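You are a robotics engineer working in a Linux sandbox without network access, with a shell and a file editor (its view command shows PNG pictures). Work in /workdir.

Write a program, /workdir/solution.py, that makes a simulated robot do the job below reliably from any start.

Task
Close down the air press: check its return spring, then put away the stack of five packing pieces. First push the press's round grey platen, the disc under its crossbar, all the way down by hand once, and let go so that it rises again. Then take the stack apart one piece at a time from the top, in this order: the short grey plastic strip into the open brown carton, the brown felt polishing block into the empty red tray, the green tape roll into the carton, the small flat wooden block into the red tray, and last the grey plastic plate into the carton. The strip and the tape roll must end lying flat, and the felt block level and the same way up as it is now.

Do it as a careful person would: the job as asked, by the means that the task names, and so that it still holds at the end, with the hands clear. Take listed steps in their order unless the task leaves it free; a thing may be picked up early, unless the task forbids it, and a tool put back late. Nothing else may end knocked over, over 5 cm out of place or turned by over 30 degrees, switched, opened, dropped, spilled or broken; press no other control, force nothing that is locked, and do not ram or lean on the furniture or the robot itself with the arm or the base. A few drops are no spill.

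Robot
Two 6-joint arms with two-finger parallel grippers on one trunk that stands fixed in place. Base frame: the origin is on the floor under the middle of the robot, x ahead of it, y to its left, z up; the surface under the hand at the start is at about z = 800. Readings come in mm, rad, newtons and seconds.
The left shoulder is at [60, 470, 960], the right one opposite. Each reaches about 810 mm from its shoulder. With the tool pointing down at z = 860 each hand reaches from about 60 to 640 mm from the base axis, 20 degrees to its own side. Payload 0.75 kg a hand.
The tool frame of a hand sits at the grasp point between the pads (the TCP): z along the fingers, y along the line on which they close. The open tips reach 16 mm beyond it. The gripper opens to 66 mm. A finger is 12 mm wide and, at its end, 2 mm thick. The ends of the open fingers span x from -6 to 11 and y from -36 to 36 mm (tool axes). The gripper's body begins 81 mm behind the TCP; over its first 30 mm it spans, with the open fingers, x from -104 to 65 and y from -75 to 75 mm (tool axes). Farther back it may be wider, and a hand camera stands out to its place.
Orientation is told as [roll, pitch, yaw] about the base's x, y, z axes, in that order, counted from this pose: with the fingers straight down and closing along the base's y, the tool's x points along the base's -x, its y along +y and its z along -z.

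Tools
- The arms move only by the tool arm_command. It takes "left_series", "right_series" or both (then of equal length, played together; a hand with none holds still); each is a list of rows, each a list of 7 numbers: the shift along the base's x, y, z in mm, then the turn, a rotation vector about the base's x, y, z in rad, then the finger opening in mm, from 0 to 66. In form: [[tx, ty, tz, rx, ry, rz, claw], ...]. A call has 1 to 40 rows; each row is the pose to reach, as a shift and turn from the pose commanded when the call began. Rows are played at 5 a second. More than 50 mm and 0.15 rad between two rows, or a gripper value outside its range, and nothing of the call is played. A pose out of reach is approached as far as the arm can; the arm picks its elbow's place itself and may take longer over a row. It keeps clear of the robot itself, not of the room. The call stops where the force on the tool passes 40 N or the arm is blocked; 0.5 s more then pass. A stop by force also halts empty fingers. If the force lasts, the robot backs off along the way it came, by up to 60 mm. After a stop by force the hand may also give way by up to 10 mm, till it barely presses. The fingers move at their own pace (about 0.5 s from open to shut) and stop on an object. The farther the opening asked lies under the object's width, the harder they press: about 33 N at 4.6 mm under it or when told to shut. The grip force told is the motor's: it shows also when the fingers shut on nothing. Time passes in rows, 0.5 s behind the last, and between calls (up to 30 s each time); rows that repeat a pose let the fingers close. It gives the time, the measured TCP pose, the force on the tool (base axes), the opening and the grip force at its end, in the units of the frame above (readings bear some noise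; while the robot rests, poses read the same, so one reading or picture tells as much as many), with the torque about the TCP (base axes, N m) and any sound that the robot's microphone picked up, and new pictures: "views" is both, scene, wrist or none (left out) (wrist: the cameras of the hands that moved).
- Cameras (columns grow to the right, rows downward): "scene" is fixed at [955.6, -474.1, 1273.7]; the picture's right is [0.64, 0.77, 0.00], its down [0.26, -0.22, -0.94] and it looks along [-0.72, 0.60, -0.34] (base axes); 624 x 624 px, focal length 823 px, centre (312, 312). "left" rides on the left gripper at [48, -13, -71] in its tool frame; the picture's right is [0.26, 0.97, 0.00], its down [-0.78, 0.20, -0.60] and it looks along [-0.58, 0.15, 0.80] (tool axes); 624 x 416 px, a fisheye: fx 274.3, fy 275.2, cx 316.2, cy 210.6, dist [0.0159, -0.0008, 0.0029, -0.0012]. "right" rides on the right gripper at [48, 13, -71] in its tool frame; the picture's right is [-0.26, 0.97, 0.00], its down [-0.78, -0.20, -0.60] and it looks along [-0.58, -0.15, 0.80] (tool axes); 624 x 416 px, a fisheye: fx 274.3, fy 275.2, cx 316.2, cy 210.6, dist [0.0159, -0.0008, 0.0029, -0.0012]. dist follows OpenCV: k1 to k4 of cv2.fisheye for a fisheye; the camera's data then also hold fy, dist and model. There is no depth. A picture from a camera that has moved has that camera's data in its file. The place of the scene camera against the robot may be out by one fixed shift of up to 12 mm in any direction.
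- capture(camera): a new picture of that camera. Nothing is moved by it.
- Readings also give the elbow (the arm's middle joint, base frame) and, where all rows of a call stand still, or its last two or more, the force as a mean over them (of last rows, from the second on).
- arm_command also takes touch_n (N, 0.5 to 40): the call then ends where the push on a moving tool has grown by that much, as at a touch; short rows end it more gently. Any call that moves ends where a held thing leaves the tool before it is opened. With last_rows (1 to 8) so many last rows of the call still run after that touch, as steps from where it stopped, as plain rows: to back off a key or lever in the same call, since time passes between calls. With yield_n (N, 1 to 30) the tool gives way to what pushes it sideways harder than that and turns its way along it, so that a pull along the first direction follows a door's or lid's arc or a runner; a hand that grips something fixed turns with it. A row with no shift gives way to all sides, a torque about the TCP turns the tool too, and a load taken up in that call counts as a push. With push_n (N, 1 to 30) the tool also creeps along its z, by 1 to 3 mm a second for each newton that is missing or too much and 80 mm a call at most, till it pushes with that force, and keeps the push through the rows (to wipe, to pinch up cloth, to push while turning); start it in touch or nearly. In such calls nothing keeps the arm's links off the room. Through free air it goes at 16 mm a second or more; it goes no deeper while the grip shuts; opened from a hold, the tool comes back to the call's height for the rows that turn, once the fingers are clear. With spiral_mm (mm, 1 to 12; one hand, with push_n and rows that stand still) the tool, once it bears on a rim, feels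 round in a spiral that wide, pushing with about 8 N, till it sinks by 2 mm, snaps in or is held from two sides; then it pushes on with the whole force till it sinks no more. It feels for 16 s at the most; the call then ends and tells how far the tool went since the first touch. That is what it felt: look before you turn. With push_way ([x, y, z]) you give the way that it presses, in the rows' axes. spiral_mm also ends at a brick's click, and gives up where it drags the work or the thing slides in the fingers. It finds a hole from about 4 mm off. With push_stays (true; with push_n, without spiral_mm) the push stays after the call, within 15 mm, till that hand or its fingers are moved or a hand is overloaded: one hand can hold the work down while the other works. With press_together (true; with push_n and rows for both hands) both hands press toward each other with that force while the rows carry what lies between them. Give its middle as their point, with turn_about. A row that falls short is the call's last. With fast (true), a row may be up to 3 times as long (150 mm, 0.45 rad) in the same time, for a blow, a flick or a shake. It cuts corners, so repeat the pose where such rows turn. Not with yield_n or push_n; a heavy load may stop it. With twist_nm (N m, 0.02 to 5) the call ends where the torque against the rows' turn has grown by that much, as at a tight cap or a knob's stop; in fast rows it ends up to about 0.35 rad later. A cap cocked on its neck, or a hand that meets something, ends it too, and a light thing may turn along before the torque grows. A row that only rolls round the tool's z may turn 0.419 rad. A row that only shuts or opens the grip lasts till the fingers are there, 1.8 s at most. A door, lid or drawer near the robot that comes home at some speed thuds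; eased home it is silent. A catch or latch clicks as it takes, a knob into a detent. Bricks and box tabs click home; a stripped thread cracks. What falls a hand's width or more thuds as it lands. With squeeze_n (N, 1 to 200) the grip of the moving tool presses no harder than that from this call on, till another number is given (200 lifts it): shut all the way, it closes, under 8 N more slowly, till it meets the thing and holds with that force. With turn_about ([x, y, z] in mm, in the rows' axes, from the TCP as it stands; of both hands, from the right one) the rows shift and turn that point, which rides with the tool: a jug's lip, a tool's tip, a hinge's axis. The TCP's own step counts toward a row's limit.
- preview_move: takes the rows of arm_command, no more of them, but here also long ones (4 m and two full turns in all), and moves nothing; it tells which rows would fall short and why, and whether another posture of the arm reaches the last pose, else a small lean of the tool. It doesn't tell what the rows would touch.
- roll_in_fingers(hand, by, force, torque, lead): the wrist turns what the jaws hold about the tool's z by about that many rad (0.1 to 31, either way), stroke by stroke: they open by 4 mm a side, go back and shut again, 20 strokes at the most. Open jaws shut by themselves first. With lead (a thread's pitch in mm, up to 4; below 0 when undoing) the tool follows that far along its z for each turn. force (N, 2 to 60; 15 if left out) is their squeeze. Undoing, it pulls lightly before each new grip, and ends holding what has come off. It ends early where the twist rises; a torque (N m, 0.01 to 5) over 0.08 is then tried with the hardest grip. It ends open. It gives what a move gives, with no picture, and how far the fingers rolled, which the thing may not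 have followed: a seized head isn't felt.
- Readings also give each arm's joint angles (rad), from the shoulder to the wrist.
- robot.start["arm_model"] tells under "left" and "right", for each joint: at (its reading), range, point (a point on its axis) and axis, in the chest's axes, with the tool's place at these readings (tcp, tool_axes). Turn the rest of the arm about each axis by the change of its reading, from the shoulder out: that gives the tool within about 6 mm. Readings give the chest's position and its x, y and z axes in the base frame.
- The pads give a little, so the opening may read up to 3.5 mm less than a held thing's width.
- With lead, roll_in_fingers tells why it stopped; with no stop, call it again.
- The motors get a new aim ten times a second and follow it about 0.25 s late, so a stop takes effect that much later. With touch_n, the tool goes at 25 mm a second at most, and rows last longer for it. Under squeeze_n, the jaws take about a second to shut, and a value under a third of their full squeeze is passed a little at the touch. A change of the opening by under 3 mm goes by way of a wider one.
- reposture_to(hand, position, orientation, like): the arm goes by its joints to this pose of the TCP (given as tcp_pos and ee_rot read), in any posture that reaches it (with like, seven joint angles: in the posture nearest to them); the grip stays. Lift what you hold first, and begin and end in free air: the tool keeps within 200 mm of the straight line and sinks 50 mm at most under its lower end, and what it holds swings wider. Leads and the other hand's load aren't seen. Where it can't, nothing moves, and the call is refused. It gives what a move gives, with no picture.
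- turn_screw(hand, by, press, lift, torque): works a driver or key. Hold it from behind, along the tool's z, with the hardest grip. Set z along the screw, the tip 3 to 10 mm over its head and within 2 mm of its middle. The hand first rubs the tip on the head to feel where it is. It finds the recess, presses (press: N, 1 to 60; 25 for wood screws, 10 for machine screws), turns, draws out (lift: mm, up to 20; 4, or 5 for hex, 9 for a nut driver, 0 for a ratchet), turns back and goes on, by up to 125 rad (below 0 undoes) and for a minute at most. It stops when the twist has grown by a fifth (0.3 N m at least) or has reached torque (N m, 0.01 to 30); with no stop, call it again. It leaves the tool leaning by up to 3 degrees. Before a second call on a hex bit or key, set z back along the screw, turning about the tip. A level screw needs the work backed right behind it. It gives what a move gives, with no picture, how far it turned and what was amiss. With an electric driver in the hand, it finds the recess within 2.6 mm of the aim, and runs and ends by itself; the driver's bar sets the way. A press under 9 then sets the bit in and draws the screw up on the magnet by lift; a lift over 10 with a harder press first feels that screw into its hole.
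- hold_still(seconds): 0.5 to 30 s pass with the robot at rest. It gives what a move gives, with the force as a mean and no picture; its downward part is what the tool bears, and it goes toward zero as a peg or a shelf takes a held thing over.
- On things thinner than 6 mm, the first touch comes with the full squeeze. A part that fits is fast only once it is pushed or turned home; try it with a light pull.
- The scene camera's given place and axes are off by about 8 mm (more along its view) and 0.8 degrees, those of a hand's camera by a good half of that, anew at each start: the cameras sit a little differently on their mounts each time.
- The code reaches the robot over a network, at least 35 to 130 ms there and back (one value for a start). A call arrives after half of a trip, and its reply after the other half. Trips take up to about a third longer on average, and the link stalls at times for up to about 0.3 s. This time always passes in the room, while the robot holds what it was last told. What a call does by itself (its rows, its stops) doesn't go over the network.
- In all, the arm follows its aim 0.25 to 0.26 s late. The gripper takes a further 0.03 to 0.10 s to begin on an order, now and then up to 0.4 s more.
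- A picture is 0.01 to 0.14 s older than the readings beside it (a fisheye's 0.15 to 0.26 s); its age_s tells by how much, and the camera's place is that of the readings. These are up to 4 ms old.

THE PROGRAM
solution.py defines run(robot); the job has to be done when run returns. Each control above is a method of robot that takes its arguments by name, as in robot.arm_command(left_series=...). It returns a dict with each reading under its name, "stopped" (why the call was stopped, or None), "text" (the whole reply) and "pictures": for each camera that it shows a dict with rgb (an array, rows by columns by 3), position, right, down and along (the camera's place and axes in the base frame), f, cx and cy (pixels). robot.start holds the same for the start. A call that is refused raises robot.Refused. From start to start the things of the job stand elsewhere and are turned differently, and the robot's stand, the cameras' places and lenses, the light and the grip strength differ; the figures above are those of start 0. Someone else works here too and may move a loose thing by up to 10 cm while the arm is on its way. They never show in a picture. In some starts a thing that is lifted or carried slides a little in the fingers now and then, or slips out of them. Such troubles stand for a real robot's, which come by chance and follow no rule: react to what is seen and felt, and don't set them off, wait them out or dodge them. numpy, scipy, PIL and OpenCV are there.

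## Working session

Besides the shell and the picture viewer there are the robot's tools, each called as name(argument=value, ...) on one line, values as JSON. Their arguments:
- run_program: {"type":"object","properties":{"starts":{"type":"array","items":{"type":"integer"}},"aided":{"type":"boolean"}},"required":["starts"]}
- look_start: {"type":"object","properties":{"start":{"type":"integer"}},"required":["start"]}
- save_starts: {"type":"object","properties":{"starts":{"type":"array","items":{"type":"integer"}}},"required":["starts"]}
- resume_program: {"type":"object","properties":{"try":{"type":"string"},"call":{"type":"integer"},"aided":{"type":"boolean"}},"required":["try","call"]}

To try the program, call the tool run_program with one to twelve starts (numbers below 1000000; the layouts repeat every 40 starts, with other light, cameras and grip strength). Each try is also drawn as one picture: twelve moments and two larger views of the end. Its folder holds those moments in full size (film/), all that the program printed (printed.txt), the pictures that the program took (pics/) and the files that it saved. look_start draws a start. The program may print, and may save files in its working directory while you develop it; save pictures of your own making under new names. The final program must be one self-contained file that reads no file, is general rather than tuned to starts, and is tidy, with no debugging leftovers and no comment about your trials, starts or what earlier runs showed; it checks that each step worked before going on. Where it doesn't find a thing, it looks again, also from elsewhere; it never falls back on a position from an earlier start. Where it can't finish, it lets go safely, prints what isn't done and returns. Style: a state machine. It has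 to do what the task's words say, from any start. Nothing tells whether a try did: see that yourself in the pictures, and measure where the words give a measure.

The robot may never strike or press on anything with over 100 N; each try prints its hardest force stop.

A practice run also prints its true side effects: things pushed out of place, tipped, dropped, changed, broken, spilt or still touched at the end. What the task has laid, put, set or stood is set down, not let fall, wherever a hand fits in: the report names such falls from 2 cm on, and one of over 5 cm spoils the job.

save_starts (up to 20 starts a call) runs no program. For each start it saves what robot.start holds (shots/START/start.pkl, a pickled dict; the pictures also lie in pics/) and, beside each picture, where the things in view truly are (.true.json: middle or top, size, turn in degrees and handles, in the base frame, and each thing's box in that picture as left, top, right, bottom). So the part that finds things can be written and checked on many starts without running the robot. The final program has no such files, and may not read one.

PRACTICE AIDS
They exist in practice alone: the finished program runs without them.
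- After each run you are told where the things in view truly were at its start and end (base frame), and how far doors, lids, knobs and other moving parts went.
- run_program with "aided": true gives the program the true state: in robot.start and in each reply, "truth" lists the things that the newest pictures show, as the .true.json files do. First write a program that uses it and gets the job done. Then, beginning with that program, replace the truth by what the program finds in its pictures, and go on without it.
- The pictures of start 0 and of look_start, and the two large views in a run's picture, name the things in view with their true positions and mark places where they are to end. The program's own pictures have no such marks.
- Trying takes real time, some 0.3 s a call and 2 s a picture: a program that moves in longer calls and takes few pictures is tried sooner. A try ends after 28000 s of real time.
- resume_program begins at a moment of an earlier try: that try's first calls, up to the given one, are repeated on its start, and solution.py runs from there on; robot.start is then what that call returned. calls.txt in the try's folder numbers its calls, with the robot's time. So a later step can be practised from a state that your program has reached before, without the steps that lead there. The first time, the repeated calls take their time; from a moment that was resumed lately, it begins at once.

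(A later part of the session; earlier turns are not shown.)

```bash
cd /workdir && ls && wc -l src/*.py && cat b.sh && cat tools/ed.py && cat src/a_geometry.py
```

```text
__pycache__
b.sh
pics
runs
shots
solution.py
src
start0
tmp
tools
  259 src/a_geometry.py
  193 src/b_arm.py
  372 src/c_vision.py
  279 src/d_plan.py
  273 src/e_job.py
   56 src/z_debug.py
 1432 total
#!/bin/sh
cd /workdir; cat src/[a-y]_*.py src/z_debug.py > solution.py; python -m py_compile solution.py
def sub(name,*pairs):
    import glob
    f=glob.glob(f'/workdir/src/{name}_*.py')[0];s=open(f).read()
    for a,b in zip(pairs[::2],pairs[1::2]):
        assert s.count(a)==1,(s.count(a),a);s=s.replace(a,b)
    open(f,'w').write(s)
def cut(name,a,b,new):
    import glob
    f=glob.glob(f'/workdir/src/{name}_*.py')[0];s=open(f).read();assert s.count(a)==1,(s.count(a),a);i=s.index(a);j=s.index(b,i) if b else len(s)
    open(f,'w').write(s[:i]+new+s[j:])
"""Close down the air press: push its platen down once, then put away the stack.

Lengths are in mm and angles in rad; a pose is a 4 x 4 matrix. One Kalman filter, fed with the
outlines that the hand cameras see, learns where the things are and how far each hand is off its
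readings. The state machine at the end of the file (Job) acts on that estimate.
"""
import functools
import itertools

import cv2
import numpy as np
from numpy.linalg import inv, norm
from scipy.spatial import ConvexHull
from scipy.spatial.transform import Rotation

BENCH = 800.0       # height of the work surface
WIDE_OPEN = 66.0    # largest finger opening
TIP = np.array([4.3, 0.0, 16.3])    # middle of the fingertips, tool frame
BAR_ANGLE = 0.681   # direction of the press's crossbar
PLATEN_RADIUS, PLATEN_TOP, PLATEN_STROKE = 32.5, 148.0, 70.0
HOSES = {"blue": [(-110, -20, 124), (-108, -100, 124), (-112, -125, 50)],       # in the press's frame
         "red": [(-14, 40, 278), (-20, 100, 262), (-21, 135, 230), (-21, 143, 60)]}
X, Y, Z = np.eye(3)
RANDOM = np.random.default_rng(0)


# ------------------------------------------------------------------ rigid motions

def frame(position=(0, 0, 0), rotation=np.eye(3)):
    """Pose, or array of poses, from positions and rotation matrices."""
    position = np.asarray(position, float)
    pose = np.zeros(np.broadcast_shapes(position.shape[:-1], rotation.shape[:-2]) + (4, 4))
    pose[..., :3, :3], pose[..., :3, 3], pose[..., 3, 3] = rotation, position, 1
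    return pose


def turn(vector):
    """Rotation matrices of rotation vectors."""
    vector = np.array(vector, float)
    return Rotation.from_rotvec(vector.reshape(-1, 3)).as_matrix().reshape(vector.shape + (3,))


def about(axis, angle):
    return turn(np.multiply.outer(angle, axis))


def place(pose, points):
    """Points of a pose's own frame in the outer frame."""
    if np.ndim(points) == 1:
        return pose[..., :3, :3] @ points + pose[..., :3, 3]
    return points @ pose[..., :3, :3].swapaxes(-1, -2) + pose[..., None, :3, 3]


def shifted(pose, shift):
    return frame(pose[..., :3, 3] + shift, pose[..., :3, :3])


def nudged(pose, twist):
    """The pose shifted by twist[:3] and turned about its own origin by twist[3:]."""
    return frame(pose[..., :3, 3] + twist[..., :3], turn(twist[..., 3:]) @ pose[..., :3, :3])


def twist_between(start, end):
    change = end[..., :3, :3] @ start[..., :3, :3].swapaxes(-1, -2)
    vector = Rotation.from_matrix(change.reshape(-1, 3, 3)).as_rotvec().reshape(change.shape[:-1])
    return np.concatenate([end[..., :3, 3] - start[..., :3, 3], vector], -1)


def unit(vector):
    return vector / (norm(vector, axis=-1, keepdims=True) + 1e-12)


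def ramp(value, zero_at, one_at):
    return np.clip((value - zero_at) / (one_at - zero_at), 0, 1)


def grid(*axes):
    """Every combination of the given values, as one array per axis."""
    return [values.ravel() for values in np.meshgrid(*axes, indexing="ij")]


def circle(count):
    return np.arange(count) * 2 * np.pi / count


def evolve(guesses, score, mutate, scales, keep, brood):
    """Random search that breeds from the best guesses at shrinking scales; gives the winner."""
    for scale in scales:
        best = guesses[np.argsort(-score(guesses, scale))[:keep]]
        guesses = np.concatenate([best, mutate(np.repeat(best, brood, 0), scale)])
    return guesses[np.argmax(score(guesses, scales[-1]))]


# ------------------------------------------------------------------ shapes

class Solid:
    """A convex body: its face planes and points spread along its edges."""

    def __init__(self, corners, colour=None, step=4.0, creased=False, skip=lambda point: False):
        self.corners, self.colour = np.array(corners, float), colour
        hull = ConvexHull(self.corners)
        self.planes = np.unique(hull.equations.round(6), axis=0)
        samples = []
        for face, neighbours in enumerate(hull.neighbors):
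            for corner, other in enumerate(neighbours):
                first, second = hull.equations[[face, other], :3]
                if other < face or first @ second > 0.9999:
                    continue
                start, end = self.corners[np.delete(hull.simplices[face], corner)]
                count = max(1, round(norm(end - start) / step))
                span = unit(np.cross(first, second)) * norm(end - start) / count
                samples += [(start + (end - start) * (i + 0.5) / count, span, first, second)
                            for i in range(count)]
        samples = [sample for sample in samples if not skip(sample[0])]
        self.points, self.spans, self.first, self.second = np.array(samples).swapaxes(0, 1)
        self.creases = creased & ((self.first * self.second).sum(1) < 0.5)

    def distance(self, points):
        """A lower bound of the distance of points from the body, negative inside."""
        return functools.reduce(np.maximum, (points @ plane[:3] + plane[3] for plane in self.planes))

    def entry(self, eye, rays):
        """After how many times its length each ray from the eye enters the body (inf: never)."""
        slope = rays @ self.planes[:, :3].T
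        crossing = -(eye @ self.planes[:, :3].T + self.planes[:, 3]) / np.where(slope == 0, 1e-12, slope)
        enter = np.where(slope < 0, crossing, 0).max(-1)
        return np.where(enter < np.where(slope >= 0, crossing, np.inf).min(-1), enter, np.inf)


def cuboid(xs, ys, zs):
    return np.array(list(itertools.product(xs, ys, zs)), float)


def slab(length, width, *heights):
    return cuboid((-length / 2, length / 2), (-width / 2, width / 2), heights)


def drum(diameter, *heights, sides=36):
    angle, height = grid(circle(sides), heights)
    return np.c_[diameter / 2 * np.cos(angle), diameter / 2 * np.sin(angle), height]


def hose(radius, *course):
    """Corners of the straight pieces that stand for a hose."""
    knot = slab(2 * radius, 2 * radius, -radius, radius)
    return [np.vstack([knot + start, knot + end]) for start, end in itertools.pairwise(course)]


def finger(side, opening, back):
    """Corners of a finger from its tip to the tool's z = back; it tapers evenly."""
    length = TIP[2] - back
    root = cuboid((-0.8 - 0.353 * length, 9.4 + 0.201 * length), (0.088 * length, 0.455 * length), [back])
    corners = np.vstack([cuboid((-0.8, 9.4), (0, 0.4), [TIP[2]]), root])
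    return (corners + Y * opening / 2) * (1, side, 1)


@functools.cache
def hand_solids(arm_side, opening):
    """The two fingers, their carriages, the rail, the motor, the two cameras and the wrist."""
    parts = [finger(side, opening, -56) for side in (-1, 1)]
    parts += [(cuboid((-20, 16), (4, 27), (-80, -56)) + Y * opening / 2) * (1, side, 1) for side in (-1, 1)]
    parts += [np.vstack([cuboid((-24, 14), (-75, 75), (-99, -81)), cuboid((-12, 5), (-72, 72), [-73])]),
              cuboid((-36, 15), (-20, 20), (-165, -99)),
              slab(15, 17, -7.5, 7.5) @ about(Y, 0.63) + (53.5, -14.5 * arm_side, -78.5),
              cuboid((-22, 55), (-22, 22), (-12, 12)) @ about(Y, -0.44) + (-87, 0, -115),
              cuboid((-30, 30), (-30, 30), (-220, -140))]
    return [Solid(corners, step=100) for corners in parts]


class Thing:
    """Something to be found: the solids that show in pictures, and those that are in the way."""

    def __init__(self, name, looks, body=None, masks=()):
        self.name, self.looks, self.body = name, looks, looks if body is None else body
        self.masks = masks      # solids of its own that can hide its outline
        self.colour = looks[0].colour
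        self.corners = np.vstack([solid.corners for solid in looks])
        self.size = np.ptp(self.corners, axis=0)
        self.grips = [(side * axis, np.zeros(3), width) for axis, width in zip((X, Y, Z), self.size)
                      for side in (-1, 1) if width < WIDE_OPEN - 5]     # closing axis, middle, width
        self.rests = about(X, [0.0])    # the ways in which it can lie
        self.levels = []        # heights, other than the bench's, at which it may lie
        self.pose = None        # in the base frame, or in the tool frame of the holder
        self.holder = None
        self.slots = None       # its place in the filter's state

    def top(self):
        return place(self.pose, self.corners)[:, 2].max()

    def bottom(self):
        return place(self.pose, self.corners)[:, 2].min()

    def holds(self, other):
        """Whether the middle of another thing lies inside this one's box."""
        return (abs(place(inv(self.pose), other.pose[:3, 3])) < self.size / 2).all()


def make_block(name, length, width, height, colour):
    return Thing(name, [Solid(slab(length, width, -height / 2, height / 2), colour)])


def make_felt_block():
    sole = Solid(slab(60, 40, -16, -10), "pale")
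    back = Solid(np.vstack([slab(59, 39, -10, 12.5), slab(57, 37, 15), slab(52, 32, 16)]), "brown")
    block = Thing("felt block", [back, sole], [Solid(slab(60, 40, -16, 16), "brown")], [sole, back])
    block.rests = np.concatenate([about(X, circle(4)), about(Y, circle(4)[1::2])])
    return block


def make_tape_roll():
    roll = Thing("tape roll", [Solid(drum(62, -9.5, 9.5), "green")],
                 [Solid(drum(62.5, -9.5, 9.5, sides=18), "green")])
    roll.grips = [(side * axis, 25 * spoke, width) for spoke in drum(2, 0, sides=24)
                  for axis, width in ((spoke, 12), (Z, 19)) for side in (-1, 1)]
    return roll


def make_stack(pieces):
    """The pieces, top one first, as one thing, and the height of each one's middle in it."""
    thickness = np.array([piece.size[2] for piece in pieces])
    heights = thickness.sum() / 2 - np.cumsum(thickness) + thickness / 2
    looks = [Solid(solid.corners + height * Z, solid.colour, 8)
             for piece, height in zip(pieces, heights) for solid in piece.looks]
    looks.sort(key=lambda solid: solid.colour in ("grey", "pale"))      # a telling colour first
    return Thing("stack", looks, masks=looks), heights


def make_container(name, length, width, height, colour):
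    half, wall = height / 2, 2.5
    shell = np.vstack([slab(length - 1.8, width - 1.8, -half), slab(length - 0.5, width - 0.5, half)])
    walls = [slab(wall, width, -half, half) + side * X * (length - wall) / 2 for side in (-1, 1)]
    walls += [slab(length, wall, -half, half) + side * Y * (width - wall) / 2 for side in (-1, 1)]
    floor = Solid(slab(length, width, -half, wall - half), colour, step=200)
    shell = Solid(shell, colour, 5, skip=lambda point: point[2] < 0 and abs(point[:2]).min() < 44)  # labels
    return Thing(name, [shell], [Solid(corners, colour, 6) for corners in walls] + [floor])


def make_fingers(opening):
    return Thing("fingers", [Solid(finger(side, opening, -32), "dark", 2, skip=lambda point: point[2] < -31)
                             for side in (-1, 1)])


def make_platen():
    return Thing("platen", [Solid(drum(2 * PLATEN_RADIUS, PLATEN_TOP - 14, PLATEN_TOP), None, creased=True)])


def make_press():
    """The press, about the point of the bench under its ram; its x points away from the operator."""
    bar = Solid(slab(227, 19, 152, 170.5) @ about(Z, BAR_ANGLE).T, None, 6)
    cylinder = Solid(drum(23, 170, 280, sides=16), None, 6)
    pipe = Solid(drum(9.3, 5, 130, sides=12) + (-110.8, 16.4, 0), None, 8)
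    parts = [slab(28, 28, 0, 152) + side * np.array([81, 65, 0]) for side in (-1, 1)]
    parts += [slab(14, 14, 170, 178) + (-81, -65, 0), drum(26, 170, 297, sides=6)]
    parts += hose(6, (-111, 16, 0), (-111, 16, 130))
    parts += hose(5, (-111, 16, 124), *HOSES["blue"]) + hose(5, (0, 0, 278), *HOSES["red"])
    parts += [cuboid((-35, 90), (-160, 45), (0, 60)), cuboid((-165, -35), (-210, 31), (0, 55)),
              cuboid((-146, -15), (225, 450), (0, 48)), cuboid((-142, 60), (-300, -210), (0, 90)),
              cuboid((-190, -130), (-310, -255), (0, 700))]
    return Thing("press", [bar, cylinder, pipe], [bar] + [Solid(corners, step=8) for corners in parts], [bar])
```

```bash
cd /workdir && cat src/b_arm.py src/z_debug.py
```

```text
# ------------------------------------------------------------------ arms

class Setback(Exception):
    """A step did not work out."""


class Blocked(Setback):
    """A move was stopped before its end."""


class Arm:
    """One arm: its kinematics, its learnt errors and moves that make up for joint friction."""

    JOINTS = [0, 1, 3, 4, 5, 6]     # the readings that belong to real joints
    SAG = np.array([0, 14, 8, 0, 0, 0]) * 1e-3          # mean lag of a joint behind its aim
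    STICTION = np.array([2, 17, 9, 3, 3, 1]) * 1e-3     # added lag against the way it moves
    STIFFNESS = np.array([100, 180, 215, 45, 60, 18]) * 1e3     # N mm per rad
    OFFSET, PLAY, BASE, HAND, MOUNT = (slice(i, i + 6) for i in range(0, 30, 6))
    ERROR_SIGMA = np.array([0.02, 0.02, 0.02, 0.04, 0.04, 0.04,
                            0.0012, 0.0015, 0.0015, 0.003, 0.003, 0.003,
                            6, 6, 6, 0.007, 0.007, 0.007,
                            1, 1, 1, 0.008, 0.008, 0.008,
                            4, 4, 4, 0.009, 0.009, 0.009])

    def __init__(self, robot, name):
        self.robot, self.name = robot, name
        model = robot.start["arm_model"][name]
        points = np.array(model["point"])[self.JOINTS]
        self.limits = np.array(model["range"])[self.JOINTS]
        self.shoulder = points[1] + robot.start["chest position"]
        self.side = np.sign(self.shoulder[1])
        self.signs = np.where([1, 0, 0, 1, 0, 1], np.sign(model["axis"][0][2]), 1)
        self.upper, self.fore = norm(points[2] - points[1]), norm(points[4] - points[2])
        self.hand = norm(model["tcp"] - points[4])
        self.crook = np.arccos(unit(points[4] - points[2]) @ unit(points[2] - points[1]))
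        self.crook = model["at"][3] - self.crook    # elbow reading at which the arm is straight
        self.errors, self.slots = np.zeros(30), None
        self.read(robot.start)
        self.stiction, self.load, self.leanings = self.STICTION, 0, 0
        self.aim, self.claw = self.joints - self.lag(self.joints, 0), WIDE_OPEN
        self.calibrated = False
        picture = robot.start["pictures"][name]
        axes = Rotation.from_matrix(np.c_[picture["right"], picture["down"], picture["along"]])
        self.mount = inv(self.forward(self.joints)) @ frame(picture["position"], axes.as_matrix())
        self.lens = Lens(picture)
        self.last_look = self.joints

    def read(self, reply):
        self.joints = np.array(reply[self.name + "_joint angles"])[self.JOINTS]
        self.opening = reply[self.name + "_grip_width"]
        self.force = np.array(reply[self.name + "_ft_force"])

    def solids(self, opening):
        return hand_solids(self.side, round(opening))

    def forward(self, joints):
        """Tool pose of an ideal arm at these joint angles."""
        waist, shoulder, elbow, swivel, pitch, roll = np.moveaxis(joints * self.signs, -1, 0)
        upper = about(Z, waist) @ about(Y, shoulder + self.crook)
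        fore = about(Z, waist) @ about(Y, shoulder + elbow)
        tool = fore @ about(Z, swivel) @ about(Y, pitch) @ about(Z, roll)
        return frame(self.shoulder + (self.upper * upper + self.fore * fore + self.hand * tool) @ Z, tool)

    def reach(self, joints):
        """From the shoulder to the wrist."""
        return place(self.forward(joints), -self.hand * Z) - self.shoulder

    def base(self, errors):
        return nudged(frame(self.shoulder), errors[..., self.BASE]) @ frame(-self.shoulder)

    def tool(self, joints=None, errors=None):
        """Where the tool truly is at these readings, as far as the arm's errors are known."""
        joints = self.joints if joints is None else joints
        errors = self.errors if errors is None else errors
        ideal = self.forward(joints + errors[..., self.OFFSET] + errors[..., self.PLAY])
        return self.base(errors) @ ideal @ nudged(frame(), errors[..., self.HAND])

    def solve(self, pose):
        """Readings that bring the tool to a pose, and the reach to spare there (below 0: none)."""
        ideal = inv(self.base(self.errors)) @ pose @ inv(nudged(frame(), self.errors[self.HAND]))
        x, y, z = np.moveaxis(place(ideal, -self.hand * Z) - self.shoulder, -1, 0)
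        spare = self.upper + self.fore - 1 - np.sqrt(x * x + y * y + z * z)
        stretch = self.upper + self.fore - 1 - np.clip(spare, 0, 500)
        bend = np.arccos((stretch ** 2 - self.upper ** 2 - self.fore ** 2) / (2 * self.upper * self.fore))
        lean = np.arctan2(np.hypot(x, y), z) - np.arctan2(np.sin(bend), self.upper / self.fore + np.cos(bend))
        waist = np.arctan2(y, x)
        wrist = (about(Z, waist) @ about(Y, lean + bend)).swapaxes(-1, -2) @ ideal[..., :3, :3]
        joints = np.stack([waist, lean - self.crook, bend + self.crook,
                           np.arctan2(wrist[..., 1, 2], wrist[..., 0, 2]),
                           np.arccos(np.clip(wrist[..., 2, 2], -1, 1)),
                           np.arctan2(wrist[..., 2, 1], -wrist[..., 2, 0])], -1)
        joints = joints * self.signs - self.errors[self.OFFSET] - self.errors[self.PLAY]
        room = np.minimum(joints - self.limits[:, 0], self.limits[:, 1] - joints).min(-1)
        room = np.minimum(room, joints[..., 4] - 0.2)
        return joints, np.minimum(spare, 300 * (room - 0.04))

    def play(self, aims, claw=None, rest=1, **options):
        """Send joint aims as rows of arm_command."""
        claw = self.claw if claw is None else float(np.clip(claw, 0, WIDE_OPEN))
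        steps = [self.aim]
        for aim in aims:
            gap = twist_between(self.forward(steps[-1]), self.forward(aim))
            count = int(max(norm(gap[:3]) / 45, norm(gap[3:]) / 0.14)) + 1
            steps += list(np.linspace(steps[-1], aim, count + 1)[1:])
        claws = list(np.linspace(self.claw, claw, len(steps))[1:]) + [claw] * rest
        steps = steps[1:] + steps[-1:] * rest
        for first in range(0, len(steps), 40):
            part = slice(first, first + 40)
            rows = np.c_[twist_between(self.forward(self.aim), self.forward(np.array(steps[part]))), claws[part]]
            reply = self.robot.arm_command(**{self.name + "_series": rows.tolist()}, **options)
            self.read(reply)
            self.aim, self.claw = steps[part][-1], claws[part][-1]
            if reply["stopped"]:
                self.aim, self.load, self.leanings = self.joints, 0, 0
                raise Blocked(reply["stopped"])
        return reply

    def lag(self, joints, way):
        """How far the joints rest off their aims after moving a given way (-1 to 1 for each)."""
        load = np.ones(6)
        load[1] = norm(self.reach(joints)[:2]) / 500
        return load * self.SAG - way * (0.4 + 0.6 * load) * self.stiction

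    def follow(self, path, claw=None, retries=2):
        """Move along a path of readings, each aim led by the lag; the miss teaches the friction."""
        start, middle = self.joints, self.lag(self.joints, 0)
        way = way_before = np.clip((start - self.aim - middle) / (self.lag(start, 1) - middle), -1, 1)
        self.aim, self.leanings = start - self.lag(start, way), 0
        aims, anchor = [], start
        for joints in path:
            moving = abs(joints - anchor) > 0.0015
            way, anchor = np.where(moving, np.sign(joints - anchor), way), np.where(moving, joints, anchor)
            if not aims:
                aims.append(0.3 * self.aim + 0.7 * (start - self.lag(start, way)))
            aims.append(joints - self.lag(joints, way))
        try:
            self.play(aims, claw)
        except Blocked as stop:     # near full reach, friction alone can trip the force stop
            if not retries or "force" not in str(stop) or self.joints[2] - self.crook > 0.8:
                raise
            return self.follow(path[np.argmin(norm(path - self.joints, axis=1)):], claw, retries - 1)
        miss = self.joints - path[-1]
        overshoot = np.clip(miss * (way - way_before) / 2, -self.STICTION, self.STICTION)
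        self.stiction = np.clip(self.stiction - 0.15 * overshoot, 0.3 * self.STICTION, 2 * self.STICTION)
        self.aim = self.aim + 0.6 * (abs(self.joints - start) > 0.003) * miss

    def strain(self, joints, point, force):
        """How far a force on a point of the tool holds the joints off their aims."""
        work = place(self.forward(joints + 1e-5 * np.eye(7, 6, -1)), point) @ force
        return (work[1:] - work[0]) / 1e-5 / self.STIFFNESS

    def lean(self, path, point, loads):
        """Move along a path of readings while a point of the tool bears the given upward forces."""
        def aim(joints, way, load, drag):
            return (joints - self.lag(joints, way * (1, 0, 0, 1, 1, 1)) - self.strain(joints, point, load * Z)
                    - self.strain(joints, -self.hand * Z, drag))

        self.leanings += 1      # the force read tells the aims of shoulder and elbow, on average
        felt = aim(self.joints, np.zeros(6), self.load, self.force - self.load * Z)
        self.aim = self.aim + (felt - self.aim) * (0, 1, 1, 0, 0, 0) / min(self.leanings, 3)
        steps = np.diff([self.joints, *path], axis=0) / 0.002
        drags = np.outer(6 * (steps[:, 1] + steps[:, 2]).clip(-1, 1) - 2, Z)    # their friction
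        self.play([aim(*row) for row in zip(path, steps.clip(-1, 1), loads, drags)])
        self.load = loads[-1]

    def path_to(self, pose, step, joints=None):
        """Readings that take the tool along a straight line while the wrist joints turn evenly."""
        joints = self.joints if joints is None else joints
        start, end = self.tool(joints), self.solve(pose)[0]
        count = int(max(norm(pose[:3, 3] - start[:3, 3]), 250 * abs(end - joints).max()) / step) + 1
        share = np.linspace(0, 1, count + 1)[1:, None]
        share = (share + 0.5 - 0.5 * np.cos(np.pi * share)) / 2
        turning = self.tool(joints + share * (end - joints))
        path = self.solve(frame(start[:3, 3] + share * (pose - start)[:3, 3], turning[:, :3, :3]))[0]
        path = np.unwrap(np.vstack([joints, path]), axis=0)[1:]
        return np.clip(path, self.limits[:, 0] + 0.03, self.limits[:, 1] - 0.03)

    def move(self, pose, step=25.0, within=None):
        """Go to a pose at about `step` mm a row; with `within`, correct till it is that near."""
        self.follow(self.path_to(pose, step))
        for _ in range(5 if within else 0):
            if norm(place(self.tool(), TIP) - place(pose, TIP)) < within:
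                break
            self.follow(self.path_to(pose, step))

    def grip(self, opening, rows=1):
        self.play([self.aim] * rows, opening, rest=2)

    def photograph(self):
        reply = self.play([self.aim], views="wrist")
        return View(self, reply["pictures"][self.name]["rgb"])


# ---- development only
import pickle, time, traceback, builtins
np.set_printoptions(precision=1, suppress=True, linewidth=200)
LOG = []; JOB = []; SNAP = {}
class Spy:
    def __init__(s, robot):
        s.r = robot; s.start = robot.start; s.Refused = robot.Refused; LOG.append(dict(robot.start, call='start'))
    def __getattr__(s, name):
        def f(**k):
            r = getattr(s.r, name)(**k); LOG.append(dict(r, call=name, args=k))
            if r['stopped'] or 'reach' in r['text']: say('STOP', (r['stopped'] or 'reach')[:130].replace('the force on the tool passed its limit','F').split('(the read')[0], len(k.get('left_series', k.get('right_series', ()))))
            for l in r['text'].split('\n'):
                if 'sound' in l or 'heard' in l: say('SOUND', l[:100])
            if r.get('pictures') and JOB: snap('pre')
            return r
        return f
NOTES = open('notes.txt', 'w')
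def say(*a): builtins.print(len(LOG) - 1, *a, file=NOTES, flush=True)
def print(*a): say('PRINT', *a)
def snap(key):
    w = JOB[0].world
    SNAP[len(LOG) - 1, key] = dict(cov=w.cov.copy(), errors=[a.errors.copy() for a in w.arms], cast=[a.lens.cast for a in w.arms], last=[a.last_look for a in w.arms], poses=[t.pose for t in w.things], holders=[t.holder and t.holder.name for t in w.things], steps=len(JOB[0].steps))
def wrap(cls, name, after):
    f = getattr(cls, name)
    @functools.wraps(f)
    def g(s, *a, **k):
        r = f(s, *a, **k); after(s, r, *a); return r
    setattr(cls, name, g)
def brief(P): return 'None' if P is None else '%s y%.0f t%.0f' % (P[:3, 3], np.degrees(np.arctan2(P[1, 0], P[0, 0])), np.degrees(np.arccos(min(P[2, 2], 1))))
DEG = np.array([1, 1, 1, 57.3, 57.3, 57.3])
wrap(Job, '__init__', lambda s, r, *a: JOB.append(s))
wrap(Job, 'survey', lambda s, r: say('survey', '; '.join(t.name[:5] + brief(t.pose) for t in s.world.things[:3] + s.world.things[-1:]), 't%.0f' % LOG[-1]['time']))
wrap(World, 'locate', lambda s, r, v, t, g: say('locate', t.name, len(v), brief(r), '' if r is None else sum(np.ravel(u.evidence(t, s.to_camera(u) @ r[None], 4)) for u in v).round()))
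wrap(World, 'has_moved', lambda s, r, v, t: r and say('MOVED', t.name, brief(t.pose)))
def _obs(s, r, v, things=None):
    snap('post')
    if things is None: say(' look', ' '.join('%s%s%.0f/%.0f' % ((t.name[:2], ':' if r[t] else '!') + tuple(np.ravel(v.evidence(t, (s.to_camera(v, t.holder) @ t.pose)[None])))) for t in r), *[twist_between(GRIP[0], t.pose) * DEG for t in s.things if t.holder])
wrap(World, 'observe', _obs)
wrap(Job, 'approach_platen', lambda s, r: say('push', s.arm.name, '%.1f' % s.push.merit, s.push.numbers * [1, 1, 1, 57, 57, 57, 100]))
def _bear(p, r, *x):
    a = p.arm; u = unit(a.reach(a.joints)); o = place(inv(p.press.pose) @ a.tool(), p.fingertip(p.numbers[0])) @ about(Z, BAR_ANGLE)
    say(' d%.1f at %.0f,%.0f F%.0f,%.0f' % (p.depth(), *o[:2], u @ a.force, unit(Z - u[2] * u) @ a.force))
wrap(Push, 'bear', _bear)
wrap(Job, 'choose_grasp', lambda s, r: say('PLAN', s.transfer.piece.name, s.arm.name, 'w%d m%.1f' % (s.transfer.width, s.transfer.merit), brief(s.transfer.grasp_pose() @ frame(rotation=DOWN))))
GRIP = [None]
def _grasp(s, r):
    t = s.transfer; GRIP[0] = t.piece.pose; say(' grasp w%.1f' % s.arm.opening, 'miss', place(s.arm.tool(), TIP) - place(t.origin @ t.grasps[t.chosen(t.numbers)], TIP))
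wrap(Job, 'grasp', _grasp)
wrap(Job, 'inspect', lambda s, r: say(' laid', brief(s.transfer.piece.pose), 'off', twist_between(s.transfer.spots(s.transfer.numbers), s.transfer.piece.pose) * DEG, 'gaps', np.ravel(s.transfer.gaps(s.transfer.numbers[None])), 't%.0f' % LOG[-1]['time']))
real_run = run
def run(robot):
    try: real_run(Spy(robot))
    except Exception: say(traceback.format_exc()); builtins.print(traceback.format_exc())
    finally: pickle.dump(LOG, open('log.pkl', 'wb')); pickle.dump(SNAP, open('snap.pkl', 'wb'))
```

```bash
cd /workdir && cat src/c_vision.py
```

```text
# ------------------------------------------------------------------ pictures

class Lens:
    """A hand camera's fisheye model."""

    def __init__(self, picture):
        self.focal = np.array([picture["f"], picture["fy"]])
        self.centre = np.array([picture["cx"], picture["cy"]])
        self.warp = np.r_[np.array(picture["dist"])[::-1], 1]
        self.cast = None    # the camera's colour cast, once it has been measured
        rows, columns = picture["rgb"].shape[:2]
        self.cells = np.stack(np.meshgrid(np.arange(0.5, columns, 2), np.arange(0.5, rows, 2)), -1)
        offset = (self.cells - self.centre) / self.focal
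        angles = np.linspace(0, 1.5, 300)
        angle = np.interp(norm(offset, axis=-1), angles * np.polyval(self.warp, angles ** 2), angles)
        self.rays = np.dstack([unit(offset) * np.sin(angle)[..., None], np.cos(angle)])
        self.blind = angle > 1.08
        self.blind[[0, -1]] = True

    def pixels(self, points):
        radius = np.hypot(points[..., 0], points[..., 1]) + 1e-9
        angle = np.minimum(np.arctan2(radius, points[..., 2]), 1.6)
        scale = angle * np.polyval(self.warp, angle ** 2) / radius
        return self.centre + self.focal * points[..., :2] * scale[..., None]

    def depth(self, solids, pose):
        """Half-size picture of the distance to solids whose pose in the camera's frame is given."""
        depth = np.full(self.blind.shape, 1e4, np.float32)
        for solid in solids:
            towards = unit(place(pose, solid.corners))
            axis = unit(towards.mean(0))
            spread = (towards @ axis).min()
            near = self.rays @ axis >= (spread if spread > 0 else -1)
            entry = solid.entry(inv(pose)[:3, 3], self.rays[near] @ pose[:3, :3])
            depth[near] = np.minimum(depth[near], entry)
        return depth


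def lookup(image, pixels):
    column, row = np.moveaxis(np.rint(pixels).astype(int), -1, 0)
    return image[row.clip(0, image.shape[0] - 1), column.clip(0, image.shape[1] - 1)]


class View:
    """One picture of a hand camera, sorted into colours, with the readings that go with it."""

    def __init__(self, arm, rgb):
        self.arm, self.lens, self.rgb = arm, arm.lens, rgb
        self.joints, self.opening = arm.joints, arm.opening
        image = cv2.GaussianBlur(rgb.astype(np.float32), (0, 0), 0.7)
        chroma = np.log(image[..., ::2] + 8) - np.log(image[..., 1:2] + 8)
        if self.lens.cast is None:
            lit, cast = chroma[(image.min(2) > 70) & (image.max(2) < 235)], np.zeros(2, np.float32)
            for radius in (0.2, 0.12, 0.08, 0.05):
                cast = np.vstack([cast, lit[norm(lit - cast, axis=1) < radius]]).mean(0)
            self.lens.cast = cast
        warm, cold = np.moveaxis(chroma - self.lens.cast, -1, 0)
        hue, saturation, light = np.degrees(np.arctan2(cold, warm)), np.hypot(warm, cold), image.mean(2)
        self.colours = {
            "red": ramp(abs(hue + 3), 28, 18) * ramp(saturation, 0.15, 0.33),
            "brown": ramp(abs(hue + 54), 26, 16) * ramp(saturation, 0.1, 0.25),
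            "green": ramp(abs(hue + 140), 40, 25) * ramp(saturation, 0.15, 0.35),
            "blue": ramp(abs(hue - 105), 35, 22) * ramp(saturation, 0.2, 0.4),
            "grey": ramp(saturation, 0.3, 0.2) * ramp(light, 160, 130) * ramp(cold + 0.6 * warm, 0.01, 0.06),
            "pale": ramp(saturation, 0.35, 0.25) * ramp(light, 50, 80),
            "dark": ramp(image.max(2), 80, 50)}
        image[..., ::2] /= np.exp(self.lens.cast)
        self.shades = np.dstack([image.mean(2), 2 * (image[..., ::2] - image[..., 1:2])])
        self.cover = {}     # for each thing: depth of all else, and where that has the thing's colour

    def outline(self, thing, solid, poses):
        """The solid's visible outline for each of the poses (camera frame).

        Gives, per outline point: the pose's index, the point on the solid, its pixel, the outward
        direction in the picture and the length in pixels that it stands for.
        """
        eyes = -np.einsum("hji,hj->hi", poses[:, :3, :3], poses[:, :3, 3])
        first, second = (eyes @ side.T > (side * solid.points).sum(1) for side in (solid.first, solid.second))
        which, sample = np.nonzero((first != second) | (first & solid.creases))
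        points, rotations = solid.points[sample], poses[which, :3, :3]
        seen = np.einsum("nij,nj->ni", rotations, points) + poses[which, :3, 3]
        pixels = self.lens.pixels(seen)
        along = self.lens.pixels(seen + np.einsum("nij,nj->ni", rotations, solid.spans[sample])) - pixels
        outward = unit(along)[:, ::-1] * (-1, 1) * np.where(first[which, sample], 1, -1)[:, None]
        free = norm(seen, axis=1) < lookup(self.cover[thing][0], pixels / 2 - 0.25)
        for mask in thing.masks:
            if mask is not solid:
                free &= mask.entry(eyes[which], points - eyes[which]) > 0.995
        return which[free], points[free], pixels[free], outward[free], norm(along[free], axis=1)

    def evidence(self, thing, poses, reach=2.5):
        """For each pose: how many pixels of outline the picture bears out, and how many should show."""
        borne, shown = np.zeros((2, len(poses)))
        for solid in thing.looks:
            which, _, pixels, outward, length = self.outline(thing, solid, poses)
            inner, outer = pixels - reach * outward, pixels + reach * outward
            inside, outside = lookup(self.shades, inner), lookup(self.shades, outer)
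            proof = ramp(norm(inside - outside, axis=1) / (20 + inside[:, 0]), 0.06, 0.25)
            if solid.colour:
                colour = self.colours[solid.colour]
                alike = lookup(self.cover[thing][1], outer / 2 - 0.25)
                change = np.maximum(1 - lookup(colour, outer), 0.7 * np.maximum(alike, proof))
                proof = lookup(colour, inner) * change * (0.6 + 0.4 * proof)
            borne += np.bincount(which, proof * length, len(poses))
            shown += np.bincount(which, length, len(poses))
        return borne, shown

    def score(self, thing, poses, reach):
        borne, shown = self.evidence(thing, poses, reach)
        return borne - 0.4 * shown

    def edges(self, thing, pose, reach):
        """Outline points, the edge pixels found within reach of them, their normals and weights."""
        found = []
        offsets = np.arange(-reach - 3, reach + 3.1, 0.5)
        for solid in thing.looks:
            _, points, pixels, outward, length = self.outline(thing, solid, pose[None])
            if not len(points):
                continue
            lines = (pixels[:, None] + offsets[:, None] * outward[:, None]).astype(np.float32)
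            shades = cv2.remap(self.shades, lines, None, cv2.INTER_CUBIC, borderMode=cv2.BORDER_REPLICATE)
            slope = norm(shades[:, 6:-4] - shades[:, 4:-6], axis=2)
            before, here, after = slope[:, :-2], slope[:, 1:-1], slope[:, 2:]
            merit = ((here >= before) & (here > after) & (here > 3.5)) * np.minimum(here, 25)
            merit *= np.exp(-0.5 * (offsets[6:-6] / reach) ** 2)
            if solid.colour:
                colour = cv2.remap(self.colours[solid.colour], lines, None, cv2.INTER_LINEAR)
                merit *= np.maximum(colour[:, 1:-11] - colour[:, 11:-1] - 0.3, 0)
            keep = np.flatnonzero(merit.max(1) > 0)
            peak = keep, merit[keep].argmax(1)
            shift = offsets[6:-6][peak[1]] + (before - after)[peak] / (before - 2 * here + after)[peak] / 4
            found.append((points[keep], pixels[keep] + shift[:, None] * outward[keep], outward[keep],
                          np.minimum(length[keep] / 6, 1)))
        return [np.concatenate(column) for column in zip(*found)]


# ------------------------------------------------------------------ the estimate

FLAT = np.array([1, 1, 0, 0, 0, 0.02])      # how a thing that stays flat can be off, per mm
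FREE = np.array([1, 1, 1, 0.03, 0.03, 0.03])
SEATED = 0.15 * FREE                        # how well a thing lies on what is under it
SLIP = np.array([2, 0.3, 2, 0.015, 0.06, 0.015])    # how a piece can shift in the fingers
FOUND = SEATED + (10, 10, 0, 0, 0, 0.08)    # how well a search places a thing


class World:
    """Kalman filter over the errors of both arms and the poses of all things."""

    GOOD_MATCH = 0.55   # share of its outline that must be borne out for a thing to count as seen
    IN_VIEW = 60        # pixels of outline that must show for a picture to tell anything

    def __init__(self, arms, things):
        self.arms, self.things = arms, things
        sigma = []
        for member in arms + things:
            own = Arm.ERROR_SIGMA if member in arms else FREE
            member.slots = np.arange(len(own)) + len(sigma)
            sigma += list(own)
        self.cov = np.diag(np.square(sigma))

    def known(self):
        return [thing for thing in self.things if thing.pose is not None]

    def standing(self):
        return [thing for thing in self.known() if not thing.holder]

    def put(self, thing, pose, sigma, holder=None):
        """Start a thing's estimate afresh."""
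        thing.pose, thing.holder = pose, holder
        self.fade(thing.slots, 0, sigma)

    def fade(self, slots, share, sigma):
        self.cov[slots] *= share
        self.cov[:, slots] *= share
        self.cov[slots, slots] += (1 - share ** 2) * sigma ** 2

    def doubt(self, thing, sigma):
        self.cov[thing.slots, thing.slots] += sigma ** 2

    def to_camera(self, view, held=False, errors=None):
        """Transform into a view's camera frame from the base frame or, if held, the tool frame."""
        arm = view.arm
        errors = arm.errors if errors is None else errors
        mount = nudged(arm.mount, errors[..., Arm.MOUNT])
        return inv(mount if held else arm.tool(view.joints, errors) @ mount)

    def linearise(self, view, thing, change=0.0):
        """A thing's pose in the camera's frame after a change of the state, and its derivative."""
        count, step = len(self.cov), 1e-5
        changes = change + step * np.eye(count + 1, count, -1)
        pose = thing.pose if thing.slots is None else nudged(thing.pose, changes[:, thing.slots])
        poses = self.to_camera(view, thing.holder, view.arm.errors + changes[:, view.arm.slots]) @ pose
        return poses[0], twist_between(poses[0], poses[1:]).T / step

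    def find_cover(self, view, things):
        """Work out for each of the things what else is expected in the picture."""
        fingers = view.lens.depth(view.arm.solids(view.opening)[:2], self.to_camera(view, held=True))
        fingers = cv2.erode(np.where(view.lens.blind, 0, fingers), np.ones((5, 5)))
        depths = {other: view.lens.depth(other.body, self.to_camera(view, other.holder) @ other.pose)
                  for other in self.known() if other.holder in (None, view.arm)}
        for thing in things:
            nearest, alike = np.full_like(fingers, 1e4), np.zeros_like(fingers)
            for other, depth in depths.items():
                if other is not thing:
                    alike[depth < nearest] = other.colour == thing.colour
                    nearest = np.minimum(nearest, depth)
            nearest = np.minimum(1.01 * nearest + 1, cv2.erode(nearest, np.ones((3, 3))) + 12)
            own = np.where(view.lens.blind, 0, 1e4) if thing.name == "fingers" else fingers
            view.cover[thing] = np.minimum(nearest, own), alike

    def track(self, view, thing):
        """The pose in the camera's frame that fits best among those that the estimate allows."""
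        pose, slope = self.linearise(view, thing)
        spread = np.linalg.cholesky(slope @ self.cov @ slope.T + 1e-10 * np.eye(6))
        guesses = np.vstack([np.zeros(6), 1.3 * RANDOM.normal(size=(1200, 6))])
        blur = view.lens.pixels(nudged(pose, guesses @ spread.T)[:, :3, 3]).std(0).max()

        def score(tries, scale):
            poses = nudged(pose, tries @ spread.T)
            return view.score(thing, poses, np.clip(blur * scale, 2, 7)) - 2 * (tries ** 2).sum(1)

        scales = [scale for scale in 0.5 * 0.65 ** np.arange(8) if scale > min(0.3, 0.5 / blur)]
        best = evolve(guesses[:int(100 + 50 * blur)], score,
                      lambda tries, scale: tries + scale * RANDOM.normal(size=tries.shape), scales, 12, 16)
        return nudged(pose, spread @ best)

    def verdict(self, view, thing, pose):
        """True if the picture shows the thing at that pose, False if not, None if it can't tell."""
        borne, shown = np.ravel(view.evidence(thing, pose[None]))
        return None if shown < self.IN_VIEW else bool(borne > self.GOOD_MATCH * shown)

    def fit(self, view, poses):
        """The change of the state, and its covariance, that lays the outlines on the edges."""
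        prior, change = inv(self.cov), np.zeros(len(self.cov))
        information = prior
        for reach, outliers in ((4, (50, 8, 2)), (3, (1.5, 1)), (2, (0.7, 0.7))):
            edges = {thing: view.edges(thing, pose, reach) for thing, pose in poses.items()}
            poses = dict(poses)
            for outlier in outliers:
                information, pull = prior.copy(), prior @ change
                for thing in filter(edges.get, edges):
                    points, pixels, normals, weights = edges[thing]
                    poses[thing], slope = self.linearise(view, thing, change)
                    near = nudged(poses[thing], 1e-5 * np.eye(7, 6, -1))
                    miss = ((view.lens.pixels(place(near, points)) - pixels) * normals).sum(-1)
                    rows = (miss[1:] - miss[0]).T / 1e-5
                    weighted = rows.T * weights / (1 + (miss[0] / outlier) ** 2)
                    information += slope.T @ (weighted @ rows) @ slope
                    pull += slope.T @ (weighted @ miss[0])
                change = change - np.linalg.solve(information, pull)
        return change, inv(information)

    def observe(self, view, things=None):
        """Take in a picture. Gives the verdict on each known thing."""
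        arm = view.arm
        memory = 0.9 * np.exp(-2 * norm(view.joints - arm.last_look))
        self.fade(arm.slots[Arm.PLAY], memory, Arm.ERROR_SIGMA[Arm.PLAY])
        arm.errors[Arm.PLAY] *= memory
        arm.last_look = view.joints
        things = things or [thing for thing in self.known() if thing.holder in (None, arm)]
        self.find_cover(view, things)
        poses = {thing: self.track(view, thing) for thing in things
                 if self.verdict(view, thing, self.to_camera(view, thing.holder) @ thing.pose) is not None}
        verdicts = {thing: self.verdict(view, thing, pose) for thing, pose in poses.items()}
        change, cov = self.fit(view, {thing: poses[thing] for thing in poses if verdicts[thing]})
        self.cov = (cov + cov.T) / 2
        for member in self.arms:
            member.errors = member.errors + change[member.slots]
        for thing in self.known():
            thing.pose = nudged(thing.pose, change[thing.slots])
        return verdicts

    def align_camera(self, views):
        """Learn how a camera sits on its hand from the open fingers, dark in all of the pictures."""
        view = View(views[0].arm, np.max([view.rgb for view in views], axis=0))
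        fingers = make_fingers(view.opening)
        fingers.pose, fingers.holder = frame(), view.arm
        return self.observe(view, [fingers]).get(fingers) and self.observe(view, [fingers]).get(fingers)

    def spots(self, view, thing, heights):
        """Points at the given heights that lie behind random pixels of the thing's colour."""
        odds = cv2.blur(view.colours[thing.colour], (5, 5))[::2, ::2] ** 4
        odds = odds * (view.cover[thing][0] > 120) * (1.02 - view.cover[thing][1])
        camera = inv(self.to_camera(view))
        rays = view.lens.rays.reshape(-1, 3) @ camera[:3, :3].T
        odds = (odds.ravel().astype(float) + 1e-9) * (rays[:, 2] < -0.25)
        rays = rays[RANDOM.choice(len(rays), len(heights), p=odds / odds.sum())]
        return camera[:3, 3] + rays * ((heights - camera[2, 3]) / rays[:, 2])[:, None]

    def press_guesses(self, views, _):
        """The places along the bench's far side that lay the press's hoses on thin coloured lines."""
        poses = frame(np.stack(grid(np.arange(450, 900, 5), np.arange(-450, 450, 5), [BENCH]), 1))
        misses = np.zeros(len(poses))
        for view, (colour, course) in itertools.product(views, HOSES.items()):
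            lines = cv2.morphologyEx(view.colours[colour], cv2.MORPH_TOPHAT, np.ones((9, 9)))
            gaps = cv2.distanceTransform(np.uint8(lines < 0.5), cv2.DIST_L2, 3)
            points = np.linspace(course[:-1], course[1:], 4, endpoint=False).reshape(-1, 3)
            misses += lookup(gaps, view.lens.pixels(place(self.to_camera(view) @ poses, points))).clip(max=10).sum(1)
        return poses[np.argsort(misses)[:50]]

    def resting_guesses(self, views, thing):
        """Poses behind pixels of the thing's colour, on the bench or at the height it last had."""
        guesses = []
        for view in views:
            count = 3000 // len(views)
            rests = thing.rests[RANDOM.integers(len(thing.rests), size=count)]
            levels = RANDOM.choice([BENCH] + thing.levels, count)
            spots = self.spots(view, thing, levels + abs(rests[:, 2]) @ thing.size / 2)
            guesses.append(frame(spots, about(Z, RANDOM.uniform(0, 2 * np.pi, count)) @ rests))
        return np.concatenate(guesses)

    def search(self, views, thing, guesses, freedom=FLAT, scales=(8, 6, 5, 4, 3, 2, 1.5, 1, 0.7)):
        """The pose near any of the guesses that the pictures together bear out best."""
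        def score(poses, scale):
            return sum(view.score(thing, self.to_camera(view, thing.holder) @ poses, np.clip(scale, 2, 7))
                       for view in views)

        def mutate(poses, scale):
            return nudged(poses, scale * freedom * RANDOM.normal(size=(len(poses), 6)))

        return evolve(guesses, score, mutate, scales, 50, 12)

    def locate(self, views, thing, guesses):
        """Search pictures for a thing, from the poses that `guesses` gives. Gives its pose or None."""
        for view in views:
            self.find_cover(view, [thing])
        pose = self.search(views, thing, guesses(views, thing))
        borne, shown = sum(np.ravel(view.evidence(thing, self.to_camera(view) @ pose[None], 4)) for view in views)
        return pose if borne > max(0.5 * shown, 3 * self.IN_VIEW) else None

    def find(self, views, thing, guesses):
        """Locate a thing and take it into the estimate."""
        pose = self.locate(views, thing, guesses)
        if pose is not None:
            self.put(thing, pose, FOUND * (3, 3, 1, 1, 1, 1))
            self.calibrate(views, [thing])
        return pose is not None

    def calibrate(self, views, things):
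        """Take in those of the things that are known, clearest picture first; tells if they showed."""
        def clearness(view):
            self.find_cover(view, things)
            return sum(view.evidence(thing, self.to_camera(view) @ thing.pose[None])[1][0] for thing in things)

        things = [thing for thing in things if thing.pose is not None]
        views = sorted(views, key=clearness, reverse=True) if things else []
        return sum(any(self.observe(view, things).values()) for view in views) >= 2

    def forget(self, thing):
        thing.pose = thing.holder = None

    def has_moved(self, view, thing):
        """Check whether a thing was pushed elsewhere; if so, follow it and all that went with it."""
        others = [other for other in self.standing() if norm((other.pose - thing.pose)[:2, 3]) < 55]
        self.find_cover(view, others)
        camera, here = self.to_camera(view), self.track(view, thing)
        borne, shown = np.ravel(view.evidence(thing, here[None]))
        if borne > max(0.85 * shown, self.IN_VIEW):
            return False
        shifts = RANDOM.normal(size=(4000, 6)) * (60, 60, 0, 0, 0, 0.3)
        there = camera @ self.search([view], thing, nudged(thing.pose, shifts))
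        old, new = view.score(thing, np.array([here, there]), 2.5)
        if new < old + 0.15 * shown + 25 or not self.verdict(view, thing, there):
            return False
        motion = inv(camera) @ there @ inv(thing.pose)
        for other in others:
            old, new = view.score(other, camera @ [other.pose, motion @ other.pose], 4)
            if new >= old:
                self.put(other, motion @ other.pose, FOUND)
        return True
```

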